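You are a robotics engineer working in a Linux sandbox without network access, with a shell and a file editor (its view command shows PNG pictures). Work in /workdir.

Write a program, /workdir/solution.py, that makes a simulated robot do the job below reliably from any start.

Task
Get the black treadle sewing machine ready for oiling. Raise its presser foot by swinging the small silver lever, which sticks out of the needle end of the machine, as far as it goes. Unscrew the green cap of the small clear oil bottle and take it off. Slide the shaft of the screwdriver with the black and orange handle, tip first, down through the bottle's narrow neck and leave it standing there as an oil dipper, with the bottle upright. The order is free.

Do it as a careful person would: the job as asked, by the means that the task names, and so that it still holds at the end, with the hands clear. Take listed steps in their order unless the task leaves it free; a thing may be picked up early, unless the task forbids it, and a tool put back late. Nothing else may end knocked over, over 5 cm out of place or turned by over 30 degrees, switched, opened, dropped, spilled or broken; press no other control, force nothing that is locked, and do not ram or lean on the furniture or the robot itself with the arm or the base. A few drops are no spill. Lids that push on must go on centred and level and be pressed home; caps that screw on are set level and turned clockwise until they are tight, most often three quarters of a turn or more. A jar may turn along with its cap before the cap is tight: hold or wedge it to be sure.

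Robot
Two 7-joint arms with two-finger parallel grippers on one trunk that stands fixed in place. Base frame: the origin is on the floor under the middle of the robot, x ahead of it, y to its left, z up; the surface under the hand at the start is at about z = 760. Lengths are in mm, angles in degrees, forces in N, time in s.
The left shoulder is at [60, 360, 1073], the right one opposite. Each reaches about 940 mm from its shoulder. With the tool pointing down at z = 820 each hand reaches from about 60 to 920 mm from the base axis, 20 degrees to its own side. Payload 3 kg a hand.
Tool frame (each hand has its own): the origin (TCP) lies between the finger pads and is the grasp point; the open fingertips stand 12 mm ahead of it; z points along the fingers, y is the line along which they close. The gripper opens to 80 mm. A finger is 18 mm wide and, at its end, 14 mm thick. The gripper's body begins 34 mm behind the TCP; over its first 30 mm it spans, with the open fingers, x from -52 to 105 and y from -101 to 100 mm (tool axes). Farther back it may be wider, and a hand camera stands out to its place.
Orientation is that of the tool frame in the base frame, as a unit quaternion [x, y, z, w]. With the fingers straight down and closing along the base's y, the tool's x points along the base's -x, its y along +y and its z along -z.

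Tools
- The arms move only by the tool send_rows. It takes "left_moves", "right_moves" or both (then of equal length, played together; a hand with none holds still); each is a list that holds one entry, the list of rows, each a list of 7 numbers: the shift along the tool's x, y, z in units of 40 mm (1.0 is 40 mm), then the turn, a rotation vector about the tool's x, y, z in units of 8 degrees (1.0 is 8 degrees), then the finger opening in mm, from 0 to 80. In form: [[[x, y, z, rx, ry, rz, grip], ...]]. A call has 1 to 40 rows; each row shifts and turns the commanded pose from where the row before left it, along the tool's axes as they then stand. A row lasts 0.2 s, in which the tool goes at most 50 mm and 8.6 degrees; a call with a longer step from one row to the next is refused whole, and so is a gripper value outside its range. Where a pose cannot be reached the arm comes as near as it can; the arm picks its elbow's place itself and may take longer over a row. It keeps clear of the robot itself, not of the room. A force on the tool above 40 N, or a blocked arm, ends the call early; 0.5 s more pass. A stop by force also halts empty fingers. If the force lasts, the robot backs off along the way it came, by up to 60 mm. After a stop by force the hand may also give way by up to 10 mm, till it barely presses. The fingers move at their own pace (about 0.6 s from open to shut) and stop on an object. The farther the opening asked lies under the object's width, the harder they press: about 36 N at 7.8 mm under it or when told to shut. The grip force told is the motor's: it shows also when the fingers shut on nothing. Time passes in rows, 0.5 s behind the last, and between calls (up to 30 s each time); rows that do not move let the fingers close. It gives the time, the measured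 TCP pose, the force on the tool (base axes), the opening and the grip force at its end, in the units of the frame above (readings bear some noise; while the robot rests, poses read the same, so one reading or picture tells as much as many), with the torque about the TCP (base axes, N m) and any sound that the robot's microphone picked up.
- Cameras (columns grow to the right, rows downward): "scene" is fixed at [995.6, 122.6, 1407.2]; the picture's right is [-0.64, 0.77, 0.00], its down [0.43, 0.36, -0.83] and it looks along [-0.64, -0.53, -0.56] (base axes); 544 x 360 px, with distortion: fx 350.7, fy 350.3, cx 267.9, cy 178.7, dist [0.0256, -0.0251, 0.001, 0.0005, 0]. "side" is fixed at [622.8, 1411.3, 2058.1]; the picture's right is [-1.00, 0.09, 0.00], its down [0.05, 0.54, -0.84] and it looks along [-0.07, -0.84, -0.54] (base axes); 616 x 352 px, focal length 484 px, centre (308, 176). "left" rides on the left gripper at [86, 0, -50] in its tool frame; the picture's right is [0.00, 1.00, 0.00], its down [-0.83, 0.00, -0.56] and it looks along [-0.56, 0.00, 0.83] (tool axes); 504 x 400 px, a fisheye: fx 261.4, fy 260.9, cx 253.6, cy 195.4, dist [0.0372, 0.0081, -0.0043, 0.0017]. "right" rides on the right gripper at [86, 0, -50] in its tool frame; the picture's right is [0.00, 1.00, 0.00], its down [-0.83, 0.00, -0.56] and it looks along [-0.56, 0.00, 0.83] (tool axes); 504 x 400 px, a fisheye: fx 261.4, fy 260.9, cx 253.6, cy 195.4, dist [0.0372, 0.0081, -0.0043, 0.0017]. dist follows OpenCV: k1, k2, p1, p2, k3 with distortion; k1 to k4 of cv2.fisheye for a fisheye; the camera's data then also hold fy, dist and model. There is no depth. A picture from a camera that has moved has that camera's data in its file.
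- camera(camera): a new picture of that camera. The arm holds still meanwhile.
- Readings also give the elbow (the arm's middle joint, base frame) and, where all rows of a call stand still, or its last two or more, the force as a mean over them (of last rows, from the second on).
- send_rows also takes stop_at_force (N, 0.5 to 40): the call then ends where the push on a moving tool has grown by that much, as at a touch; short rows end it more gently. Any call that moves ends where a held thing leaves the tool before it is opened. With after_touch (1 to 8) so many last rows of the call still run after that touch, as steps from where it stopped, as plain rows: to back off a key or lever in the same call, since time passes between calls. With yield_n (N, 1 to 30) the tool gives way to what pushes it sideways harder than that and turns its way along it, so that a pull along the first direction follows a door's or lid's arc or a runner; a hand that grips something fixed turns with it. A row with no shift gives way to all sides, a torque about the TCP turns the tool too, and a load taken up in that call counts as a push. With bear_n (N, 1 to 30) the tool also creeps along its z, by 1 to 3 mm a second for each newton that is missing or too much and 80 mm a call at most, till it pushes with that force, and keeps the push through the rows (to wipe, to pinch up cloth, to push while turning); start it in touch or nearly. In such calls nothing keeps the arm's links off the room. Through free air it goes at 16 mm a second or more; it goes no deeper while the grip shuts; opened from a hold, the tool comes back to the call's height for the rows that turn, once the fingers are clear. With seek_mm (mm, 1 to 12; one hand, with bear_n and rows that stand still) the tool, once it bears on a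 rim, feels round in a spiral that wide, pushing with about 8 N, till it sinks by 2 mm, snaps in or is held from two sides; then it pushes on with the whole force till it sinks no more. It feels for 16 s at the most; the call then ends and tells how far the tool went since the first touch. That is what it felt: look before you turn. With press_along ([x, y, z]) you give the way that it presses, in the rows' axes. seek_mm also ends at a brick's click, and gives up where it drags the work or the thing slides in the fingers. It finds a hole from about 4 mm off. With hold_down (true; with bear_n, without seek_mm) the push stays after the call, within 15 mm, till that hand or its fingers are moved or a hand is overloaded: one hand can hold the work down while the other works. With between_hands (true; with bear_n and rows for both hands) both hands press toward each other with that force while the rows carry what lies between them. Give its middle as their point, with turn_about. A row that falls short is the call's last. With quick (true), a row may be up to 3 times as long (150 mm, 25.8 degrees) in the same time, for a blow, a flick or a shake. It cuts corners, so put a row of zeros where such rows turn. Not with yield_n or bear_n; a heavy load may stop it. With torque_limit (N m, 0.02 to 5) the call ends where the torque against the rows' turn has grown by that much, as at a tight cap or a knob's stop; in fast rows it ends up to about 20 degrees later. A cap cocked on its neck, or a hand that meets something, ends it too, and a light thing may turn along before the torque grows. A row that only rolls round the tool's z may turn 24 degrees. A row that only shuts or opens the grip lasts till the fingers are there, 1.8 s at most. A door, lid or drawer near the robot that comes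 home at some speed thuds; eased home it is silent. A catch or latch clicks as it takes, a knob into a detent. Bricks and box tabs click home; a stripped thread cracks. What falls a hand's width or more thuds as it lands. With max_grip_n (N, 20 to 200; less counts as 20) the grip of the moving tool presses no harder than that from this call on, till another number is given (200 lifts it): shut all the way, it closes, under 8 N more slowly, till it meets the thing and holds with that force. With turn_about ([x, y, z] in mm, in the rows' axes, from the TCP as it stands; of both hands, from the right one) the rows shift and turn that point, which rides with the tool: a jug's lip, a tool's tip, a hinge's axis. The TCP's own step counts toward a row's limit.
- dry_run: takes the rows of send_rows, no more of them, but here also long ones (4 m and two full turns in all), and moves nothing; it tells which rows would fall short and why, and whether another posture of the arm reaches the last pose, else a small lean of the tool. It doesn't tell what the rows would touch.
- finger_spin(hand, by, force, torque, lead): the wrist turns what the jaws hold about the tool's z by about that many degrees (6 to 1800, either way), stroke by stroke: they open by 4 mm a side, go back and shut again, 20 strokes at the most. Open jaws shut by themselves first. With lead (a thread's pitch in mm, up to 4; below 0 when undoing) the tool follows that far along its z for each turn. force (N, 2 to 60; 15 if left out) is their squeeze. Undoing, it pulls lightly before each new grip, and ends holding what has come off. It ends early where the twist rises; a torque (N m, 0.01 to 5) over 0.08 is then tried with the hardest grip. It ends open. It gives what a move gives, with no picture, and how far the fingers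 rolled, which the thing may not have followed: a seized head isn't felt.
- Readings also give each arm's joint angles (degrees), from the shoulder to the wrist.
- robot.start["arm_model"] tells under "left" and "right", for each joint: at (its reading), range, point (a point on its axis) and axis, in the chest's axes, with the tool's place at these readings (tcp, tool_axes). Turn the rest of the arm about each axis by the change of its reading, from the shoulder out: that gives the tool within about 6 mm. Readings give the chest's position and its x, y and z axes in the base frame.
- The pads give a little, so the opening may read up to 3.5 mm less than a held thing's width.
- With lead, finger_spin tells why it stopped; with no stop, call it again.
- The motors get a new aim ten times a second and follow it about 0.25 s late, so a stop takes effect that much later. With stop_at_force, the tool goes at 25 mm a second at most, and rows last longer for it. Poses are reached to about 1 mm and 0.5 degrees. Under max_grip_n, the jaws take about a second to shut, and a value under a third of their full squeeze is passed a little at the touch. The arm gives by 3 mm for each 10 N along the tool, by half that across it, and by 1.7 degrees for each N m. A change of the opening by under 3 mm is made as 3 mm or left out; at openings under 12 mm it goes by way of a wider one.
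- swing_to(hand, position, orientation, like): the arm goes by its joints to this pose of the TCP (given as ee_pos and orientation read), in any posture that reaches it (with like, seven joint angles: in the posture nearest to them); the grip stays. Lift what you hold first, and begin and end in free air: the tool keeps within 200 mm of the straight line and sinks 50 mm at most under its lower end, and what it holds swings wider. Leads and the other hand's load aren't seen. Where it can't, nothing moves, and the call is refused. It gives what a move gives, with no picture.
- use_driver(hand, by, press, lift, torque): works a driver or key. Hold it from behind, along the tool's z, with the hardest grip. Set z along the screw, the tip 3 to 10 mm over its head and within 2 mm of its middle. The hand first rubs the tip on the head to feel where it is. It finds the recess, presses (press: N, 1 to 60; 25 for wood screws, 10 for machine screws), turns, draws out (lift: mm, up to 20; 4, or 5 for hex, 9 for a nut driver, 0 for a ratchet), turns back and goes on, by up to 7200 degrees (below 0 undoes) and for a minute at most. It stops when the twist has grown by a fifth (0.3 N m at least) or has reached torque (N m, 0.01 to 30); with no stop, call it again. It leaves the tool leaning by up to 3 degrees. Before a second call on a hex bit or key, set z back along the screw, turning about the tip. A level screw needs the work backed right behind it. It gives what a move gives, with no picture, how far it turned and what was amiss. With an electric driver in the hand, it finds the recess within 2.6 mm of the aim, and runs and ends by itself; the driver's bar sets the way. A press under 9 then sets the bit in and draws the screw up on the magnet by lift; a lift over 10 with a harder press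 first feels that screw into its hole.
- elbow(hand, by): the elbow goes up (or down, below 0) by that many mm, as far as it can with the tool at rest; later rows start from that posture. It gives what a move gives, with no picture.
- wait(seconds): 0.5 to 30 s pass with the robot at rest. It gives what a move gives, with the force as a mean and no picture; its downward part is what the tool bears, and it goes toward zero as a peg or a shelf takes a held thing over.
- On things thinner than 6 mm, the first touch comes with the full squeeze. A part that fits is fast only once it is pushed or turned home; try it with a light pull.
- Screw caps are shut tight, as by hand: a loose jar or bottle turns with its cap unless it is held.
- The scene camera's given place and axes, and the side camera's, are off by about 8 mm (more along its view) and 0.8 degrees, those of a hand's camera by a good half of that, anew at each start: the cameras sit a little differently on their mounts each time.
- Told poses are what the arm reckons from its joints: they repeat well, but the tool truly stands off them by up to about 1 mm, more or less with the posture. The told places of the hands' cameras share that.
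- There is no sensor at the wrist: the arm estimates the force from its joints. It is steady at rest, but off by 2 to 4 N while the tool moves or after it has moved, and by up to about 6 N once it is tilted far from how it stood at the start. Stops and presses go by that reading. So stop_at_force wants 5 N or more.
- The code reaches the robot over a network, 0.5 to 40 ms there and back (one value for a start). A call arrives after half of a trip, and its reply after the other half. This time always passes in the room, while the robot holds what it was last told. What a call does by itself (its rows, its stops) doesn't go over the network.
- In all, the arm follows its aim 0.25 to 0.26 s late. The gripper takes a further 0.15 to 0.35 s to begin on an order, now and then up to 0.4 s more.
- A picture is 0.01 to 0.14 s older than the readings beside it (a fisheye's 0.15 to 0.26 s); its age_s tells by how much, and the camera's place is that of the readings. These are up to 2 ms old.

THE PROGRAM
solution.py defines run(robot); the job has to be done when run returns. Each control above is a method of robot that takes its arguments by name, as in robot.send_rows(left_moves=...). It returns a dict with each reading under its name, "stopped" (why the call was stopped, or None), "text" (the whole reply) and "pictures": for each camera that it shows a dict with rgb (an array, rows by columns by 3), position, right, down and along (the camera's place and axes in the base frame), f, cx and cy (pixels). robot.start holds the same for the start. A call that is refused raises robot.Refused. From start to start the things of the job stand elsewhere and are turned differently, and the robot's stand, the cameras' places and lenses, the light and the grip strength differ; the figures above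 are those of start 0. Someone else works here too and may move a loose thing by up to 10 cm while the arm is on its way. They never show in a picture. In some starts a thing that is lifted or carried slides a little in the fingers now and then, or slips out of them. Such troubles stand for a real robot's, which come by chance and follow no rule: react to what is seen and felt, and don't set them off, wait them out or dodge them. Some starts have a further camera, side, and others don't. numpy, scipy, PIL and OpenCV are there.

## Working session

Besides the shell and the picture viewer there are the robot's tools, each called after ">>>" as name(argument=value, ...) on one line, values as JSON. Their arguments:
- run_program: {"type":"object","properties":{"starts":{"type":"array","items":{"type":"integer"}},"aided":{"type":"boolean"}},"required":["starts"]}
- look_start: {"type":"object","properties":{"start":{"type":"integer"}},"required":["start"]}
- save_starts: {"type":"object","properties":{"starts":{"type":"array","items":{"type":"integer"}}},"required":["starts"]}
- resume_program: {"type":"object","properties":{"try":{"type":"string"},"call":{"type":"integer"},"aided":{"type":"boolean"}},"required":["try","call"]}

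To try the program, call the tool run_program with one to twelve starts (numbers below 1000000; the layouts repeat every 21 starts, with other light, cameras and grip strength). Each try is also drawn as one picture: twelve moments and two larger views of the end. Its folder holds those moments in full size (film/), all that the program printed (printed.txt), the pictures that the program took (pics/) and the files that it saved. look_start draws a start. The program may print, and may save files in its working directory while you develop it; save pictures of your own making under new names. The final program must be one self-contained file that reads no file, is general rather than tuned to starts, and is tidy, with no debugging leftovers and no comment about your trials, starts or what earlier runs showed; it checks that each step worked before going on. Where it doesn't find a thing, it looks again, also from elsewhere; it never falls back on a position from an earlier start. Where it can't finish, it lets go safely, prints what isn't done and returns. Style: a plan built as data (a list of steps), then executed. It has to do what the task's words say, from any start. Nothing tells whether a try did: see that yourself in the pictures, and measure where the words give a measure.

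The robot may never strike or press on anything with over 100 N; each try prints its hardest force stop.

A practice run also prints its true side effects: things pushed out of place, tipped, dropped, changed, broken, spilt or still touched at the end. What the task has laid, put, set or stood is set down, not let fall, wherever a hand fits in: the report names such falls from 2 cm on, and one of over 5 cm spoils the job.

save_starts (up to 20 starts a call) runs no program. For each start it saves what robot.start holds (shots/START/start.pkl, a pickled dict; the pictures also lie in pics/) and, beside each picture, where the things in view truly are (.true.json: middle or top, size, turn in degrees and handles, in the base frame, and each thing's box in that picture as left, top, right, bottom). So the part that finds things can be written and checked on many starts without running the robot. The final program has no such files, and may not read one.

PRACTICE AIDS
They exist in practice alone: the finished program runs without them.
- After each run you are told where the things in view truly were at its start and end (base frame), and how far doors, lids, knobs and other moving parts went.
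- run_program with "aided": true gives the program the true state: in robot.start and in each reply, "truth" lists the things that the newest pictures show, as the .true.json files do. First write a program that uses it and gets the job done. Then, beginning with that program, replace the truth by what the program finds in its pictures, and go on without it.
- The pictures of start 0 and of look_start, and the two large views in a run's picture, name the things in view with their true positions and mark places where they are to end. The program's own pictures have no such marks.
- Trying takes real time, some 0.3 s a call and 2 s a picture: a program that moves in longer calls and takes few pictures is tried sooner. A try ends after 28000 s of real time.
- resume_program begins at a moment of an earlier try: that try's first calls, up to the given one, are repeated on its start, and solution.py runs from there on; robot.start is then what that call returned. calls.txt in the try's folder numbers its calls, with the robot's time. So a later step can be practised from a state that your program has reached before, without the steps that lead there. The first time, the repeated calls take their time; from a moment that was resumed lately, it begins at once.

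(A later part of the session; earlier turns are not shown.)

>>> run_program(starts=[0,1,3,4,5,6,7,9,13,16], aided=true)

```text
start 0: the program ran to its end; ended at 200 s after 113 calls; force stops 0; side effects: none; picture: runs/016_start0/film.png
truly, at the start (base frame, mm): treadle machine foot lever middle [613.0, -469.0, 885.0], turned to 0.0 degrees (shut 0.0, open 50.0); hair oil bottle middle [477.0, -400.0, 835.0], turned 34.0 degrees; cross screwdriver middle [692.0, -293.0, 775.0], turned 79.0 degrees; thread cop middle [289.0, -566.0, 921.0], turned -135.0 degrees; thread cop middle [242.0, -549.0, 921.0], turned -135.0 degrees; thread cop middle [251.0, -599.0, 921.0], turned -135.0 degrees; hair oil cap middle [477.0, -400.0, 908.0], turned 34.0 degrees; thread cop middle [245.0, -547.0, 876.0], turned -135.0 degrees; thread cop middle [289.0, -570.0, 876.0], turned -135.0 degrees; tall plastic jar middle [260.0, -571.0, 887.0], turned -135.0 degrees; thread cop middle [247.0, -597.0, 876.0], turned -135.0 degrees; thread cop middle [249.0, -545.0, 831.0], turned -135.0 degrees; thread cop middle [289.0, -574.0, 831.0], turned -135.0 degrees; thread cop middle [243.0, -594.0, 831.0], turned -135.0 degrees; treadle machine hand wheel middle [385.0, -740.0, 919.0], turned to 0.0 degrees (shut 0.0, open 360.0); treadle machine stitch dial middle [408.0, -656.0, 839.0], turned to 0.0 degrees (shut 0.0, open 140.0)
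truly, at the end (base frame, mm): treadle machine foot lever middle [618.0, -474.0, 847.0], turned to 50.0 degrees (shut 0.0, open 50.0); hair oil bottle middle [476.0, -401.0, 835.0], turned 35.0 degrees; cross screwdriver middle [473.0, -395.0, 909.0], turned 131.0 degrees; thread cop middle [251.0, -599.0, 921.0], turned -135.0 degrees; thread cop middle [242.0, -549.0, 921.0], turned -135.0 degrees; thread cop middle [289.0, -566.0, 921.0], turned -135.0 degrees; thread cop middle [247.0, -597.0, 876.0], turned -135.0 degrees; thread cop middle [245.0, -547.0, 876.0], turned -135.0 degrees; tall plastic jar middle [260.0, -571.0, 887.0], turned -135.0 degrees; thread cop middle [289.0, -570.0, 876.0], turned -135.0 degrees; thread cop middle [243.0, -594.0, 831.0], turned -135.0 degrees; treadle machine hand wheel middle [385.0, -740.0, 919.0], turned to 0.0 degrees (shut 0.0, open 360.0); thread cop middle [249.0, -545.0, 831.0], turned -135.0 degrees; thread cop middle [289.0, -574.0, 831.0], turned -135.0 degrees
truly, parts that move: treadle machine foot lever turns from 0 (shut) to 50 (open) degrees: 0 at the start, 0 to 50 on the way, 50 at the end; treadle machine hand wheel turns from 0 (shut) to 360 (open) degrees: 0 at the start, 0 to 0 on the way, 0 at the end; treadle machine stitch dial turns from 0 (shut) to 140 (open) degrees: 0 at the start, 0 to 0 on the way, 0 at the end; treadle machine needle bar slides from 0 (shut) to 28 (open) mm: 0 at the start, 0 to 0 on the way, 0 at the end; treadle machine presser foot slides from 0 (shut) to 12 (open) mm: 0 at the start, 0 to 11.5 on the way, 11.5 at the end
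clear the hands: swing_to was refused: it found no way there; nothing moved
clear the hands: swing_to was refused: it found no way there; nothing moved
The machine is ready for oiling.

start 1: the program ran to its end; ended at 182 s after 103 calls; force stops 0; side effects: none; picture: runs/016_start1/film.png
truly, at the start (base frame, mm): treadle machine foot lever middle [858.0, 224.0, 885.0], turned to 0.0 degrees (shut 0.0, open 50.0); hair oil bottle middle [733.0, 175.0, 835.0], turned -73.0 degrees; cross screwdriver middle [665.0, 276.0, 775.0], turned -163.0 degrees; hair oil cap middle [733.0, 175.0, 908.0], turned -73.0 degrees; tied bundle middle [613.0, 496.0, 798.0], turned -45.0 degrees; thread cop middle [938.0, -147.0, 921.0], turned -45.0 degrees; thread cop middle [955.0, -100.0, 921.0], turned -45.0 degrees
truly, at the end (base frame, mm): treadle machine foot lever middle [863.0, 229.0, 847.0], turned to 50.0 degrees (shut 0.0, open 50.0); hair oil bottle middle [733.0, 173.0, 835.0], turned -70.0 degrees; cross screwdriver middle [727.0, 177.0, 909.0], turned 157.0 degrees; yellow leggings middle [-4.0, 801.0, 1415.0], its own corners [[-98.0, 741.0, 849.0], [148.0, 898.0, 931.0], [240.0, 963.0, 1507.0], [-267.0, 653.0, 1331.0]], 5% lying open
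truly, parts that move: treadle machine foot lever turns from 0 (shut) to 50 (open) degrees: 0 at the start, 0 to 50 on the way, 50 at the end; treadle machine needle bar slides from 0 (shut) to 28 (open) mm: 0 at the start, 0 to 0 on the way, 0 at the end; treadle machine presser foot slides from 0 (shut) to 12 (open) mm: 0 at the start, 0 to 11.5 on the way, 11.5 at the end; treadle machine stitch dial turns from 0 (shut) to 140 (open) degrees: 0 at the start, 0 to 0 on the way, 0 at the end; treadle machine hand wheel turns from 0 (shut) to 360 (open) degrees: 0 at the start, 0 to 0 on the way, 0 at the end
The machine is ready for oiling.

start 3: the program ran to its end; ended at 187 s after 111 calls; force stops 0; side effects: none; picture: runs/016_start3/film.png
truly, at the start (base frame, mm): treadle machine foot lever middle [815.0, -148.0, 885.0], turned to 0.0 degrees (shut 0.0, open 50.0); hair oil bottle middle [694.0, -85.0, 835.0], turned -161.0 degrees; cross screwdriver middle [634.0, 27.0, 775.0], turned -156.0 degrees; thread cop middle [609.0, -468.0, 921.0], turned -90.0 degrees; thread cop middle [654.0, -446.0, 921.0], turned -90.0 degrees; hair oil cap middle [694.0, -85.0, 908.0], turned -161.0 degrees; thread cop middle [651.0, -496.0, 921.0], turned -90.0 degrees; thread cop middle [610.0, -463.0, 876.0], turned -90.0 degrees; thread cop middle [658.0, -448.0, 876.0], turned -90.0 degrees; tall plastic jar middle [638.0, -470.0, 887.0], turned -90.0 degrees; thread cop middle [647.0, -497.0, 876.0], turned -90.0 degrees; thread cop middle [611.0, -459.0, 831.0], turned -90.0 degrees; thread cop middle [661.0, -452.0, 831.0], turned -90.0 degrees; thread cop middle [642.0, -498.0, 831.0], turned -90.0 degrees; tied bundle middle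 [834.0, 218.0, 798.0], turned -90.0 degrees; thread cop middle [613.0, -455.0, 786.0], turned -90.0 degrees
truly, at the end (base frame, mm): treadle machine foot lever middle [823.0, -148.0, 847.0], turned to 50.0 degrees (shut 0.0, open 50.0); hair oil bottle middle [694.0, -86.0, 835.0], turned -161.0 degrees; cross screwdriver middle [662.0, -37.0, 768.0], turned -156.0 degrees; yellow leggings middle [614.0, 870.0, 1415.0], its own corners [[505.0, 893.0, 849.0], [790.0, 830.0, 931.0], [900.0, 811.0, 1507.0], [323.0, 950.0, 1331.0]], 5% lying open; thread cop middle [609.0, -468.0, 921.0], turned -90.0 degrees
truly, parts that move: treadle machine foot lever turns from 0 (shut) to 50 (open) degrees: 0 at the start, 0 to 50 on the way, 50 at the end; treadle machine needle bar slides from 0 (shut) to 28 (open) mm: 0 at the start, 0 to 0 on the way, 0 at the end; treadle machine stitch dial turns from 0 (shut) to 140 (open) degrees: 0 at the start, 0 to 0 on the way, 0 at the end; treadle machine presser foot slides from 0 (shut) to 12 (open) mm: 0 at the start, 0 to 11.5 on the way, 11.5 at the end; treadle machine hand wheel turns from 0 (shut) to 360 (open) degrees: 0 at the start, 0 to 0 on the way, 0 at the end
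raise the presser foot: the lever's stop was not felt where it should be
raise the presser foot: the lever's stop was not felt where it should be
pick up the screwdriver: the screwdriver did not come between the fingers
pick up the screwdriver: the screwdriver is not where it was
pick up the screwdriver: there is no better place for the screwdriver
pick up the screwdriver: there is no better place for the screwdriver
pick up the screwdriver: there is no better place for the screwdriver
pick up the screwdriver: there is no better place for the screwdriver
pick up the screwdriver: there is no better place for the screwdriver
pick up the screwdriver: there is no better place for the screwdriver
pick up the screwdriver: there is no better place for the screwdriver
pick up the screwdriver: there is no better place for the screwdriver
Not done: pick up the screwdriver; stand the screwdriver in the bottle

start 4: the program ran to its end; ended at 285 s after 170 calls; force stops 0; side effects: none; picture: runs/016_start4/film.png
truly, at the start (base frame, mm): treadle machine foot lever middle [684.0, -399.0, 885.0], turned to 0.0 degrees (shut 0.0, open 50.0); hair oil bottle middle [503.0, -406.0, 835.0], turned -47.0 degrees; cross screwdriver middle [670.0, -179.0, 775.0], turned -86.0 degrees; thread cop middle [360.0, -495.0, 921.0], turned -135.0 degrees; thread cop middle [312.0, -478.0, 921.0], turned -135.0 degrees; thread cop middle [322.0, -528.0, 921.0], turned -135.0 degrees; thread cop middle [360.0, -499.0, 876.0], turned -135.0 degrees; thread cop middle [316.0, -476.0, 876.0], turned -135.0 degrees; thread cop middle [318.0, -526.0, 876.0], turned -135.0 degrees; tall plastic jar middle [331.0, -500.0, 887.0], turned -135.0 degrees; hair oil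 cap middle [503.0, -406.0, 908.0], turned -47.0 degrees; treadle machine hand wheel middle [455.0, -669.0, 919.0], turned to 0.0 degrees (shut 0.0, open 360.0); thread cop middle [360.0, -504.0, 831.0], turned -135.0 degrees; thread cop middle [320.0, -474.0, 831.0], turned -135.0 degrees; thread cop middle [314.0, -524.0, 831.0], turned -135.0 degrees; treadle machine stitch dial middle [479.0, -585.0, 839.0], turned to 0.0 degrees (shut 0.0, open 140.0)
truly, at the end (base frame, mm): treadle machine foot lever middle [689.0, -404.0, 847.0], turned to 50.0 degrees (shut 0.0, open 50.0); hair oil bottle middle [503.0, -406.0, 835.0], turned -48.0 degrees; cross screwdriver middle [503.0, -402.0, 909.0], turned 102.0 degrees; thread cop middle [322.0, -528.0, 921.0], turned -135.0 degrees; thread cop middle [312.0, -478.0, 921.0], turned -135.0 degrees; thread cop middle [360.0, -495.0, 921.0], turned -135.0 degrees; thread cop middle [318.0, -526.0, 876.0], turned -135.0 degrees; treadle machine hand wheel middle [455.0, -669.0, 919.0], turned to 0.0 degrees (shut 0.0, open 360.0); thread cop middle [316.0, -476.0, 876.0], turned -135.0 degrees; tall plastic jar middle [331.0, -500.0, 887.0], turned -135.0 degrees; thread cop middle [360.0, -499.0, 876.0], turned -135.0 degrees; thread cop middle [314.0, -524.0, 831.0], turned -135.0 degrees; thread cop middle [360.0, -504.0, 831.0], turned -135.0 degrees; thread cop middle [320.0, -474.0, 831.0], turned -135.0 degrees
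truly, parts that move: treadle machine foot lever turns from 0 (shut) to 50 (open) degrees: 0 at the start, 0 to 50 on the way, 50 at the end; treadle machine hand wheel turns from 0 (shut) to 360 (open) degrees: 0 at the start, 0 to 0 on the way, 0 at the end; treadle machine stitch dial turns from 0 (shut) to 140 (open) degrees: 0 at the start, 0 to 0 on the way, 0 at the end; treadle machine needle bar slides from 0 (shut) to 28 (open) mm: 0 at the start, 0 to 0 on the way, 0 at the end; treadle machine presser foot slides from 0 (shut) to 12 (open) mm: 0 at the start, 0 to 11.5 on the way, 11.5 at the end
pick up the screwdriver: the screwdriver slipped out of the left hand
pick up the screwdriver: the screwdriver did not come between the fingers
pick up the screwdriver: the screwdriver is not where it was
stand the screwdriver in the bottle: the screwdriver is not to be seen in the hand
The machine is ready for oiling.

start 5: the program ran to its end; ended at 240 s after 126 calls; force stops 0; side effects: none; picture: runs/016_start5/film.png
truly, at the start (base frame, mm): treadle machine foot lever middle [858.0, 225.0, 885.0], turned to 0.0 degrees (shut 0.0, open 50.0); hair oil bottle middle [737.0, 50.0, 835.0], turned -48.0 degrees; cross screwdriver middle [662.0, 172.0, 775.0], turned 38.0 degrees; hair oil cap middle [737.0, 50.0, 908.0], turned -48.0 degrees; shoulder bag middle [1008.0, 383.0, 1279.0], turned -45.0 degrees; tied bundle middle [613.0, 497.0, 798.0], turned -45.0 degrees; treadle machine needle bar middle [895.0, 209.0, 881.0], slid to 0.0 (shut 0.0, open 28.0)
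truly, at the end (base frame, mm): treadle machine foot lever middle [863.0, 230.0, 847.0], turned to 50.0 degrees (shut 0.0, open 50.0); hair oil bottle middle [737.0, 49.0, 835.0], turned -43.0 degrees; cross screwdriver middle [737.0, 53.0, 909.0], turned 72.0 degrees; yellow leggings middle [-5.0, 801.0, 1415.0], its own corners [[-98.0, 740.0, 849.0], [148.0, 898.0, 931.0], [239.0, 963.0, 1507.0], [-267.0, 653.0, 1331.0]], 5% lying open
truly, parts that move: treadle machine foot lever turns from 0 (shut) to 50 (open) degrees: 0 at the start, 0 to 50 on the way, 50 at the end; treadle machine needle bar slides from 0 (shut) to 28 (open) mm: 0 at the start, 0 to 0 on the way, 0 at the end; treadle machine presser foot slides from 0 (shut) to 12 (open) mm: 0 at the start, 0 to 11.5 on the way, 11.5 at the end; treadle machine stitch dial turns from 0 (shut) to 140 (open) degrees: 0 at the start, 0 to 0 on the way, 0 at the end
raise the presser foot: the lever's stop was not felt where it should be
pick up the screwdriver: the screwdriver did not come between the fingers
pick up the screwdriver: the screwdriver is not where it was
The machine is ready for oiling.

start 6: the program ran to its end; ended at 284 s after 171 calls; force stops 0; side effects: none; picture: runs/016_start6/film.png
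truly, at the start (base frame, mm): treadle machine foot lever middle [815.0, -248.0, 885.0], turned to 0.0 degrees (shut 0.0, open 50.0); hair oil bottle middle [682.0, -416.0, 835.0], turned -112.0 degrees; cross screwdriver middle [731.0, -113.0, 775.0], turned -149.0 degrees; thread cop middle [609.0, -568.0, 921.0], turned -90.0 degrees; hair oil cap middle [682.0, -416.0, 908.0], turned -112.0 degrees; thread cop middle [654.0, -546.0, 921.0], turned -90.0 degrees; thread cop middle [610.0, -563.0, 876.0], turned -90.0 degrees; thread cop middle [650.0, -596.0, 921.0], turned -90.0 degrees; thread cop middle [658.0, -548.0, 876.0], turned -90.0 degrees; tall plastic jar middle [638.0, -570.0, 887.0], turned -90.0 degrees; thread cop middle [611.0, -559.0, 831.0], turned -90.0 degrees; thread cop middle [646.0, -598.0, 876.0], turned -90.0 degrees; thread cop middle [661.0, -552.0, 831.0], turned -90.0 degrees; thread cop middle [642.0, -598.0, 831.0], turned -90.0 degrees; thread cop middle [613.0, -555.0, 786.0], turned -90.0 degrees
truly, at the end (base frame, mm): treadle machine foot lever middle [823.0, -248.0, 847.0], turned to 50.0 degrees (shut 0.0, open 50.0); hair oil bottle middle [683.0, -416.0, 835.0], turned -76.0 degrees; cross screwdriver middle [679.0, -417.0, 909.0], turned -132.0 degrees; thread cop middle [609.0, -568.0, 921.0], turned -90.0 degrees; thread cop middle [650.0, -596.0, 921.0], turned -90.0 degrees; thread cop middle [610.0, -563.0, 876.0], turned -90.0 degrees; thread cop middle [654.0, -546.0, 921.0], turned -90.0 degrees; thread cop middle [646.0, -598.0, 876.0], turned -90.0 degrees; tall plastic jar middle [638.0, -570.0, 887.0], turned -90.0 degrees; thread cop middle [611.0, -559.0, 831.0], turned -90.0 degrees; thread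 cop middle [658.0, -548.0, 876.0], turned -90.0 degrees; thread cop middle [642.0, -598.0, 831.0], turned -90.0 degrees; thread cop middle [613.0, -555.0, 786.0], turned -90.0 degrees; thread cop middle [661.0, -552.0, 831.0], turned -90.0 degrees
truly, parts that move: treadle machine foot lever turns from 0 (shut) to 50 (open) degrees: 0 at the start, 0 to 50 on the way, 50 at the end; treadle machine needle bar slides from 0 (shut) to 28 (open) mm: 0 at the start, 0 to 0 on the way, 0 at the end; treadle machine presser foot slides from 0 (shut) to 12 (open) mm: 0 at the start, 0 to 11.5 on the way, 11.5 at the end; treadle machine stitch dial turns from 0 (shut) to 140 (open) degrees: 0 at the start, 0 to 0 on the way, 0 at the end; treadle machine hand wheel turns from 0 (shut) to 360 (open) degrees: 0 at the start, 0 to 0 on the way, 0 at the end
The machine is ready for oiling.

start 7: the program ran to its end; ended at 183 s after 99 calls; force stops 0; side effects: none; picture: runs/016_start7/film.png
truly, at the start (base frame, mm): treadle machine foot lever middle [815.0, -148.0, 885.0], turned to 0.0 degrees (shut 0.0, open 50.0); hair oil bottle middle [633.0, -295.0, 835.0], turned -53.0 degrees; cross screwdriver middle [670.0, 39.0, 775.0], turned 41.0 degrees; thread cop middle [609.0, -468.0, 921.0], turned -90.0 degrees; hair oil cap middle [633.0, -295.0, 908.0], turned -53.0 degrees; thread cop middle [654.0, -446.0, 921.0], turned -90.0 degrees; thread cop middle [651.0, -496.0, 921.0], turned -90.0 degrees; thread cop middle [610.0, -463.0, 876.0], turned -90.0 degrees; thread cop middle [658.0, -448.0, 876.0], turned -90.0 degrees; tall plastic jar middle [638.0, -470.0, 887.0], turned -90.0 degrees; thread cop middle [647.0, -497.0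, 876.0], turned -90.0 degrees; thread cop middle [611.0, -459.0, 831.0], turned -90.0 degrees; thread cop middle [661.0, -452.0, 831.0], turned -90.0 degrees; thread cop middle [642.0, -498.0, 831.0], turned -90.0 degrees; thread cop middle [613.0, -455.0, 786.0], turned -90.0 degrees; thread cop middle [663.0, -455.0, 786.0], turned -90.0 degrees
truly, at the end (base frame, mm): treadle machine foot lever middle [823.0, -148.0, 847.0], turned to 50.0 degrees (shut 0.0, open 50.0); hair oil bottle middle [633.0, -295.0, 835.0], turned -53.0 degrees; cross screwdriver middle [633.0, -291.0, 909.0], turned 89.0 degrees; thread cop middle [609.0, -468.0, 921.0], turned -90.0 degrees
truly, parts that move: treadle machine foot lever turns from 0 (shut) to 50 (open) degrees: 0 at the start, 0 to 50 on the way, 50 at the end; treadle machine needle bar slides from 0 (shut) to 28 (open) mm: 0 at the start, 0 to 0 on the way, 0 at the end; treadle machine presser foot slides from 0 (shut) to 12 (open) mm: 0 at the start, 0 to 11.5 on the way, 11.5 at the end; treadle machine stitch dial turns from 0 (shut) to 140 (open) degrees: 0 at the start, 0 to 0 on the way, 0 at the end; treadle machine hand wheel turns from 0 (shut) to 360 (open) degrees: 0 at the start, 0 to 0 on the way, 0 at the end
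The machine is ready for oiling.

start 9: the program ran to its end; ended at 322 s after 190 calls; force stops 0; side effects: none; picture: runs/016_start9/film.png
truly, at the start (base frame, mm): treadle machine foot lever middle [894.0, 260.0, 885.0], turned to 0.0 degrees (shut 0.0, open 50.0); hair oil bottle middle [764.0, 96.0, 835.0], turned 32.0 degrees; cross screwdriver middle [793.0, 301.0, 775.0], turned 170.0 degrees; hair oil cap middle [764.0, 96.0, 908.0], turned 32.0 degrees; tied bundle middle [648.0, 532.0, 798.0], turned -45.0 degrees; red sash middle [466.0, 418.0, 727.0], its own corners [[388.0, 415.0, 605.0], [504.0, 297.0, 761.0], [598.0, 365.0, 762.0], [470.0, 492.0, 627.0]], 54% lying open
truly, at the end (base frame, mm): treadle machine foot lever middle [899.0, 265.0, 847.0], turned to 50.0 degrees (shut 0.0, open 50.0); hair oil bottle middle [763.0, 97.0, 835.0], turned 32.0 degrees; cross screwdriver middle [756.0, 338.0, 775.0], turned 169.0 degrees; yellow leggings middle [31.0, 837.0, 1415.0], its own corners [[-63.0, 776.0, 849.0], [183.0, 934.0, 931.0], [274.0, 998.0, 1507.0], [-232.0, 688.0, 1331.0]], 5% lying open
truly, parts that move: treadle machine foot lever turns from 0 (shut) to 50 (open) degrees: 0 at the start, 0 to 50 on the way, 50 at the end; treadle machine needle bar slides from 0 (shut) to 28 (open) mm: 0 at the start, 0 to 0 on the way, 0 at the end; treadle machine presser foot slides from 0 (shut) to 12 (open) mm: 0 at the start, 0 to 11.5 on the way, 11.5 at the end; treadle machine stitch dial turns from 0 (shut) to 140 (open) degrees: 0 at the start, 0 to 0 on the way, 0 at the end; treadle machine hand wheel turns from 0 (shut) to 360 (open) degrees: 0 at the start, 0 to 0 on the way, 0 at the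 end
raise the presser foot: the lever's stop was not felt where it should be
raise the presser foot: the lever's stop was not felt where it should be
raise the presser foot: the lever's stop was not felt where it should be
raise the presser foot: the lever's stop was not felt where it should be
pick up the screwdriver: the screwdriver is not where it was
pick up the screwdriver: the screwdriver is not where it was
pick up the screwdriver: the screwdriver is not where it was
pick up the screwdriver: the screwdriver is not where it was
pick up the screwdriver: the screwdriver is not where it was
pick up the screwdriver: the screwdriver is not where it was
pick up the screwdriver: the screwdriver is not where it was
pick up the screwdriver: the screwdriver is not where it was
pick up the screwdriver: the screwdriver is not where it was
pick up the screwdriver: the screwdriver is not where it was
Not done: raise the presser foot; pick up the screwdriver; stand the screwdriver in the bottle

start 13: the program ran to its end; ended at 441 s after 401 calls; force stops 0; side effects: none; picture: runs/016_start13/film.png
truly, at the start (base frame, mm): treadle machine foot lever middle [815.0, -148.0, 885.0], turned to 0.0 degrees (shut 0.0, open 50.0); hair oil bottle middle [653.0, -80.0, 835.0], turned -149.0 degrees; cross screwdriver middle [774.0, -29.0, 775.0], turned 91.0 degrees; thread cop middle [609.0, -468.0, 921.0], turned -90.0 degrees; thread cop middle [654.0, -446.0, 921.0], turned -90.0 degrees; hair oil cap middle [653.0, -80.0, 908.0], turned -149.0 degrees; thread cop middle [650.0, -496.0, 921.0], turned -90.0 degrees; thread cop middle [610.0, -463.0, 876.0], turned -90.0 degrees; thread cop middle [658.0, -448.0, 876.0], turned -90.0 degrees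; tall plastic jar middle [638.0, -470.0, 887.0], turned -90.0 degrees; thread cop middle [646.0, -498.0, 876.0], turned -90.0 degrees; thread cop middle [611.0, -459.0, 831.0], turned -90.0 degrees; thread cop middle [661.0, -452.0, 831.0], turned -90.0 degrees; thread cop middle [642.0, -498.0, 831.0], turned -90.0 degrees; treadle machine hand wheel middle [845.0, -501.0, 919.0], turned to 0.0 degrees (shut 0.0, open 360.0); thread cop middle [613.0, -455.0, 786.0], turned -90.0 degrees
truly, at the end (base frame, mm): treadle machine foot lever middle [823.0, -148.0, 847.0], turned to 50.0 degrees (shut 0.0, open 50.0); hair oil bottle middle [653.0, -80.0, 835.0], turned -148.0 degrees; cross screwdriver middle [704.0, 7.0, 775.0], turned 151.0 degrees; thread cop middle [609.0, -468.0, 921.0], turned -90.0 degrees
truly, parts that move: treadle machine foot lever turns from 0 (shut) to 50 (open) degrees: 0 at the start, 0 to 50 on the way, 50 at the end; treadle machine hand wheel turns from 0 (shut) to 360 (open) degrees: 0 at the start, 0 to 0 on the way, 0 at the end; treadle machine needle bar slides from 0 (shut) to 28 (open) mm: 0 at the start, 0 to 0 on the way, 0 at the end; treadle machine stitch dial turns from 0 (shut) to 140 (open) degrees: 0 at the start, 0 to 0 on the way, 0 at the end; treadle machine presser foot slides from 0 (shut) to 12 (open) mm: 0 at the start, 0 to 11.5 on the way, 11.5 at the end
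stand the screwdriver in the bottle: the tip does not stay over the neck
stand the screwdriver in the bottle: the tip does not stay over the neck
stand the screwdriver in the bottle: the tip does not stay over the neck
stand the screwdriver in the bottle: the tip does not stay over the neck
stand the screwdriver in the bottle: the tip does not stay over the neck
stand the screwdriver in the bottle: the tip does not stay over the neck
stand the screwdriver in the bottle: the tip does not stay over the neck
stand the screwdriver in the bottle: the tip does not stay over the neck
stand the screwdriver in the bottle: the tip does not stay over the neck
stand the screwdriver in the bottle: the tip does not stay over the neck
Not done: pick up the screwdriver; stand the screwdriver in the bottle

start 16: the program ran to its end; ended at 281 s after 179 calls; force stops 0; side effects: none; picture: runs/016_start16/film.png
truly, at the start (base frame, mm): treadle machine foot lever middle [815.0, -148.0, 885.0], turned to 0.0 degrees (shut 0.0, open 50.0); hair oil bottle middle [655.0, -216.0, 835.0], turned 41.0 degrees; cross screwdriver middle [727.0, -55.0, 775.0], turned 134.0 degrees; thread cop middle [609.0, -468.0, 921.0], turned -90.0 degrees; thread cop middle [654.0, -446.0, 921.0], turned -90.0 degrees; thread cop middle [651.0, -496.0, 921.0], turned -90.0 degrees; thread cop middle [610.0, -463.0, 876.0], turned -90.0 degrees; thread cop middle [658.0, -448.0, 876.0], turned -90.0 degrees; tall plastic jar middle [638.0, -470.0, 887.0], turned -90.0 degrees; thread cop middle [647.0, -497.0, 876.0], turned -90.0 degrees; thread cop middle [611.0, -459.0, 831.0], turned -90.0 degrees; thread cop middle [642.0, -498.0, 831.0], turned -90.0 degrees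; hair oil cap middle [655.0, -216.0, 908.0], turned 41.0 degrees; thread cop middle [661.0, -452.0, 831.0], turned -90.0 degrees; thread cop middle [613.0, -455.0, 786.0], turned -90.0 degrees; thread cop middle [638.0, -499.0, 786.0], turned -90.0 degrees
truly, at the end (base frame, mm): treadle machine foot lever middle [823.0, -148.0, 847.0], turned to 50.0 degrees (shut 0.0, open 50.0); hair oil bottle middle [654.0, -216.0, 835.0], turned 40.0 degrees; cross screwdriver middle [727.0, -55.0, 775.0], turned 134.0 degrees; thread cop middle [609.0, -468.0, 921.0], turned -90.0 degrees
truly, parts that move: treadle machine foot lever turns from 0 (shut) to 50 (open) degrees: 0 at the start, 0 to 50 on the way, 50 at the end; treadle machine needle bar slides from 0 (shut) to 28 (open) mm: 0 at the start, 0 to 0 on the way, 0 at the end; treadle machine presser foot slides from 0 (shut) to 12 (open) mm: 0 at the start, 0 to 11.5 on the way, 11.5 at the end; treadle machine stitch dial turns from 0 (shut) to 140 (open) degrees: 0 at the start, 0 to 0 on the way, 0 at the end; treadle machine hand wheel turns from 0 (shut) to 360 (open) degrees: 0 at the start, 0 to 0 on the way, 0 at the end
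raise the presser foot: the lever's stop was not felt where it should be
pick up the screwdriver: the screwdriver is not where it was
pick up the screwdriver: the screwdriver is not where it was
pick up the screwdriver: the screwdriver is not where it was
pick up the screwdriver: the screwdriver is not where it was
pick up the screwdriver: the screwdriver is not where it was
pick up the screwdriver: the screwdriver is not where it was
pick up the screwdriver: the screwdriver is not where it was
pick up the screwdriver: the screwdriver is not where it was
pick up the screwdriver: the screwdriver is not where it was
pick up the screwdriver: the screwdriver is not where it was
Not done: pick up the screwdriver; stand the screwdriver in the bottle
```

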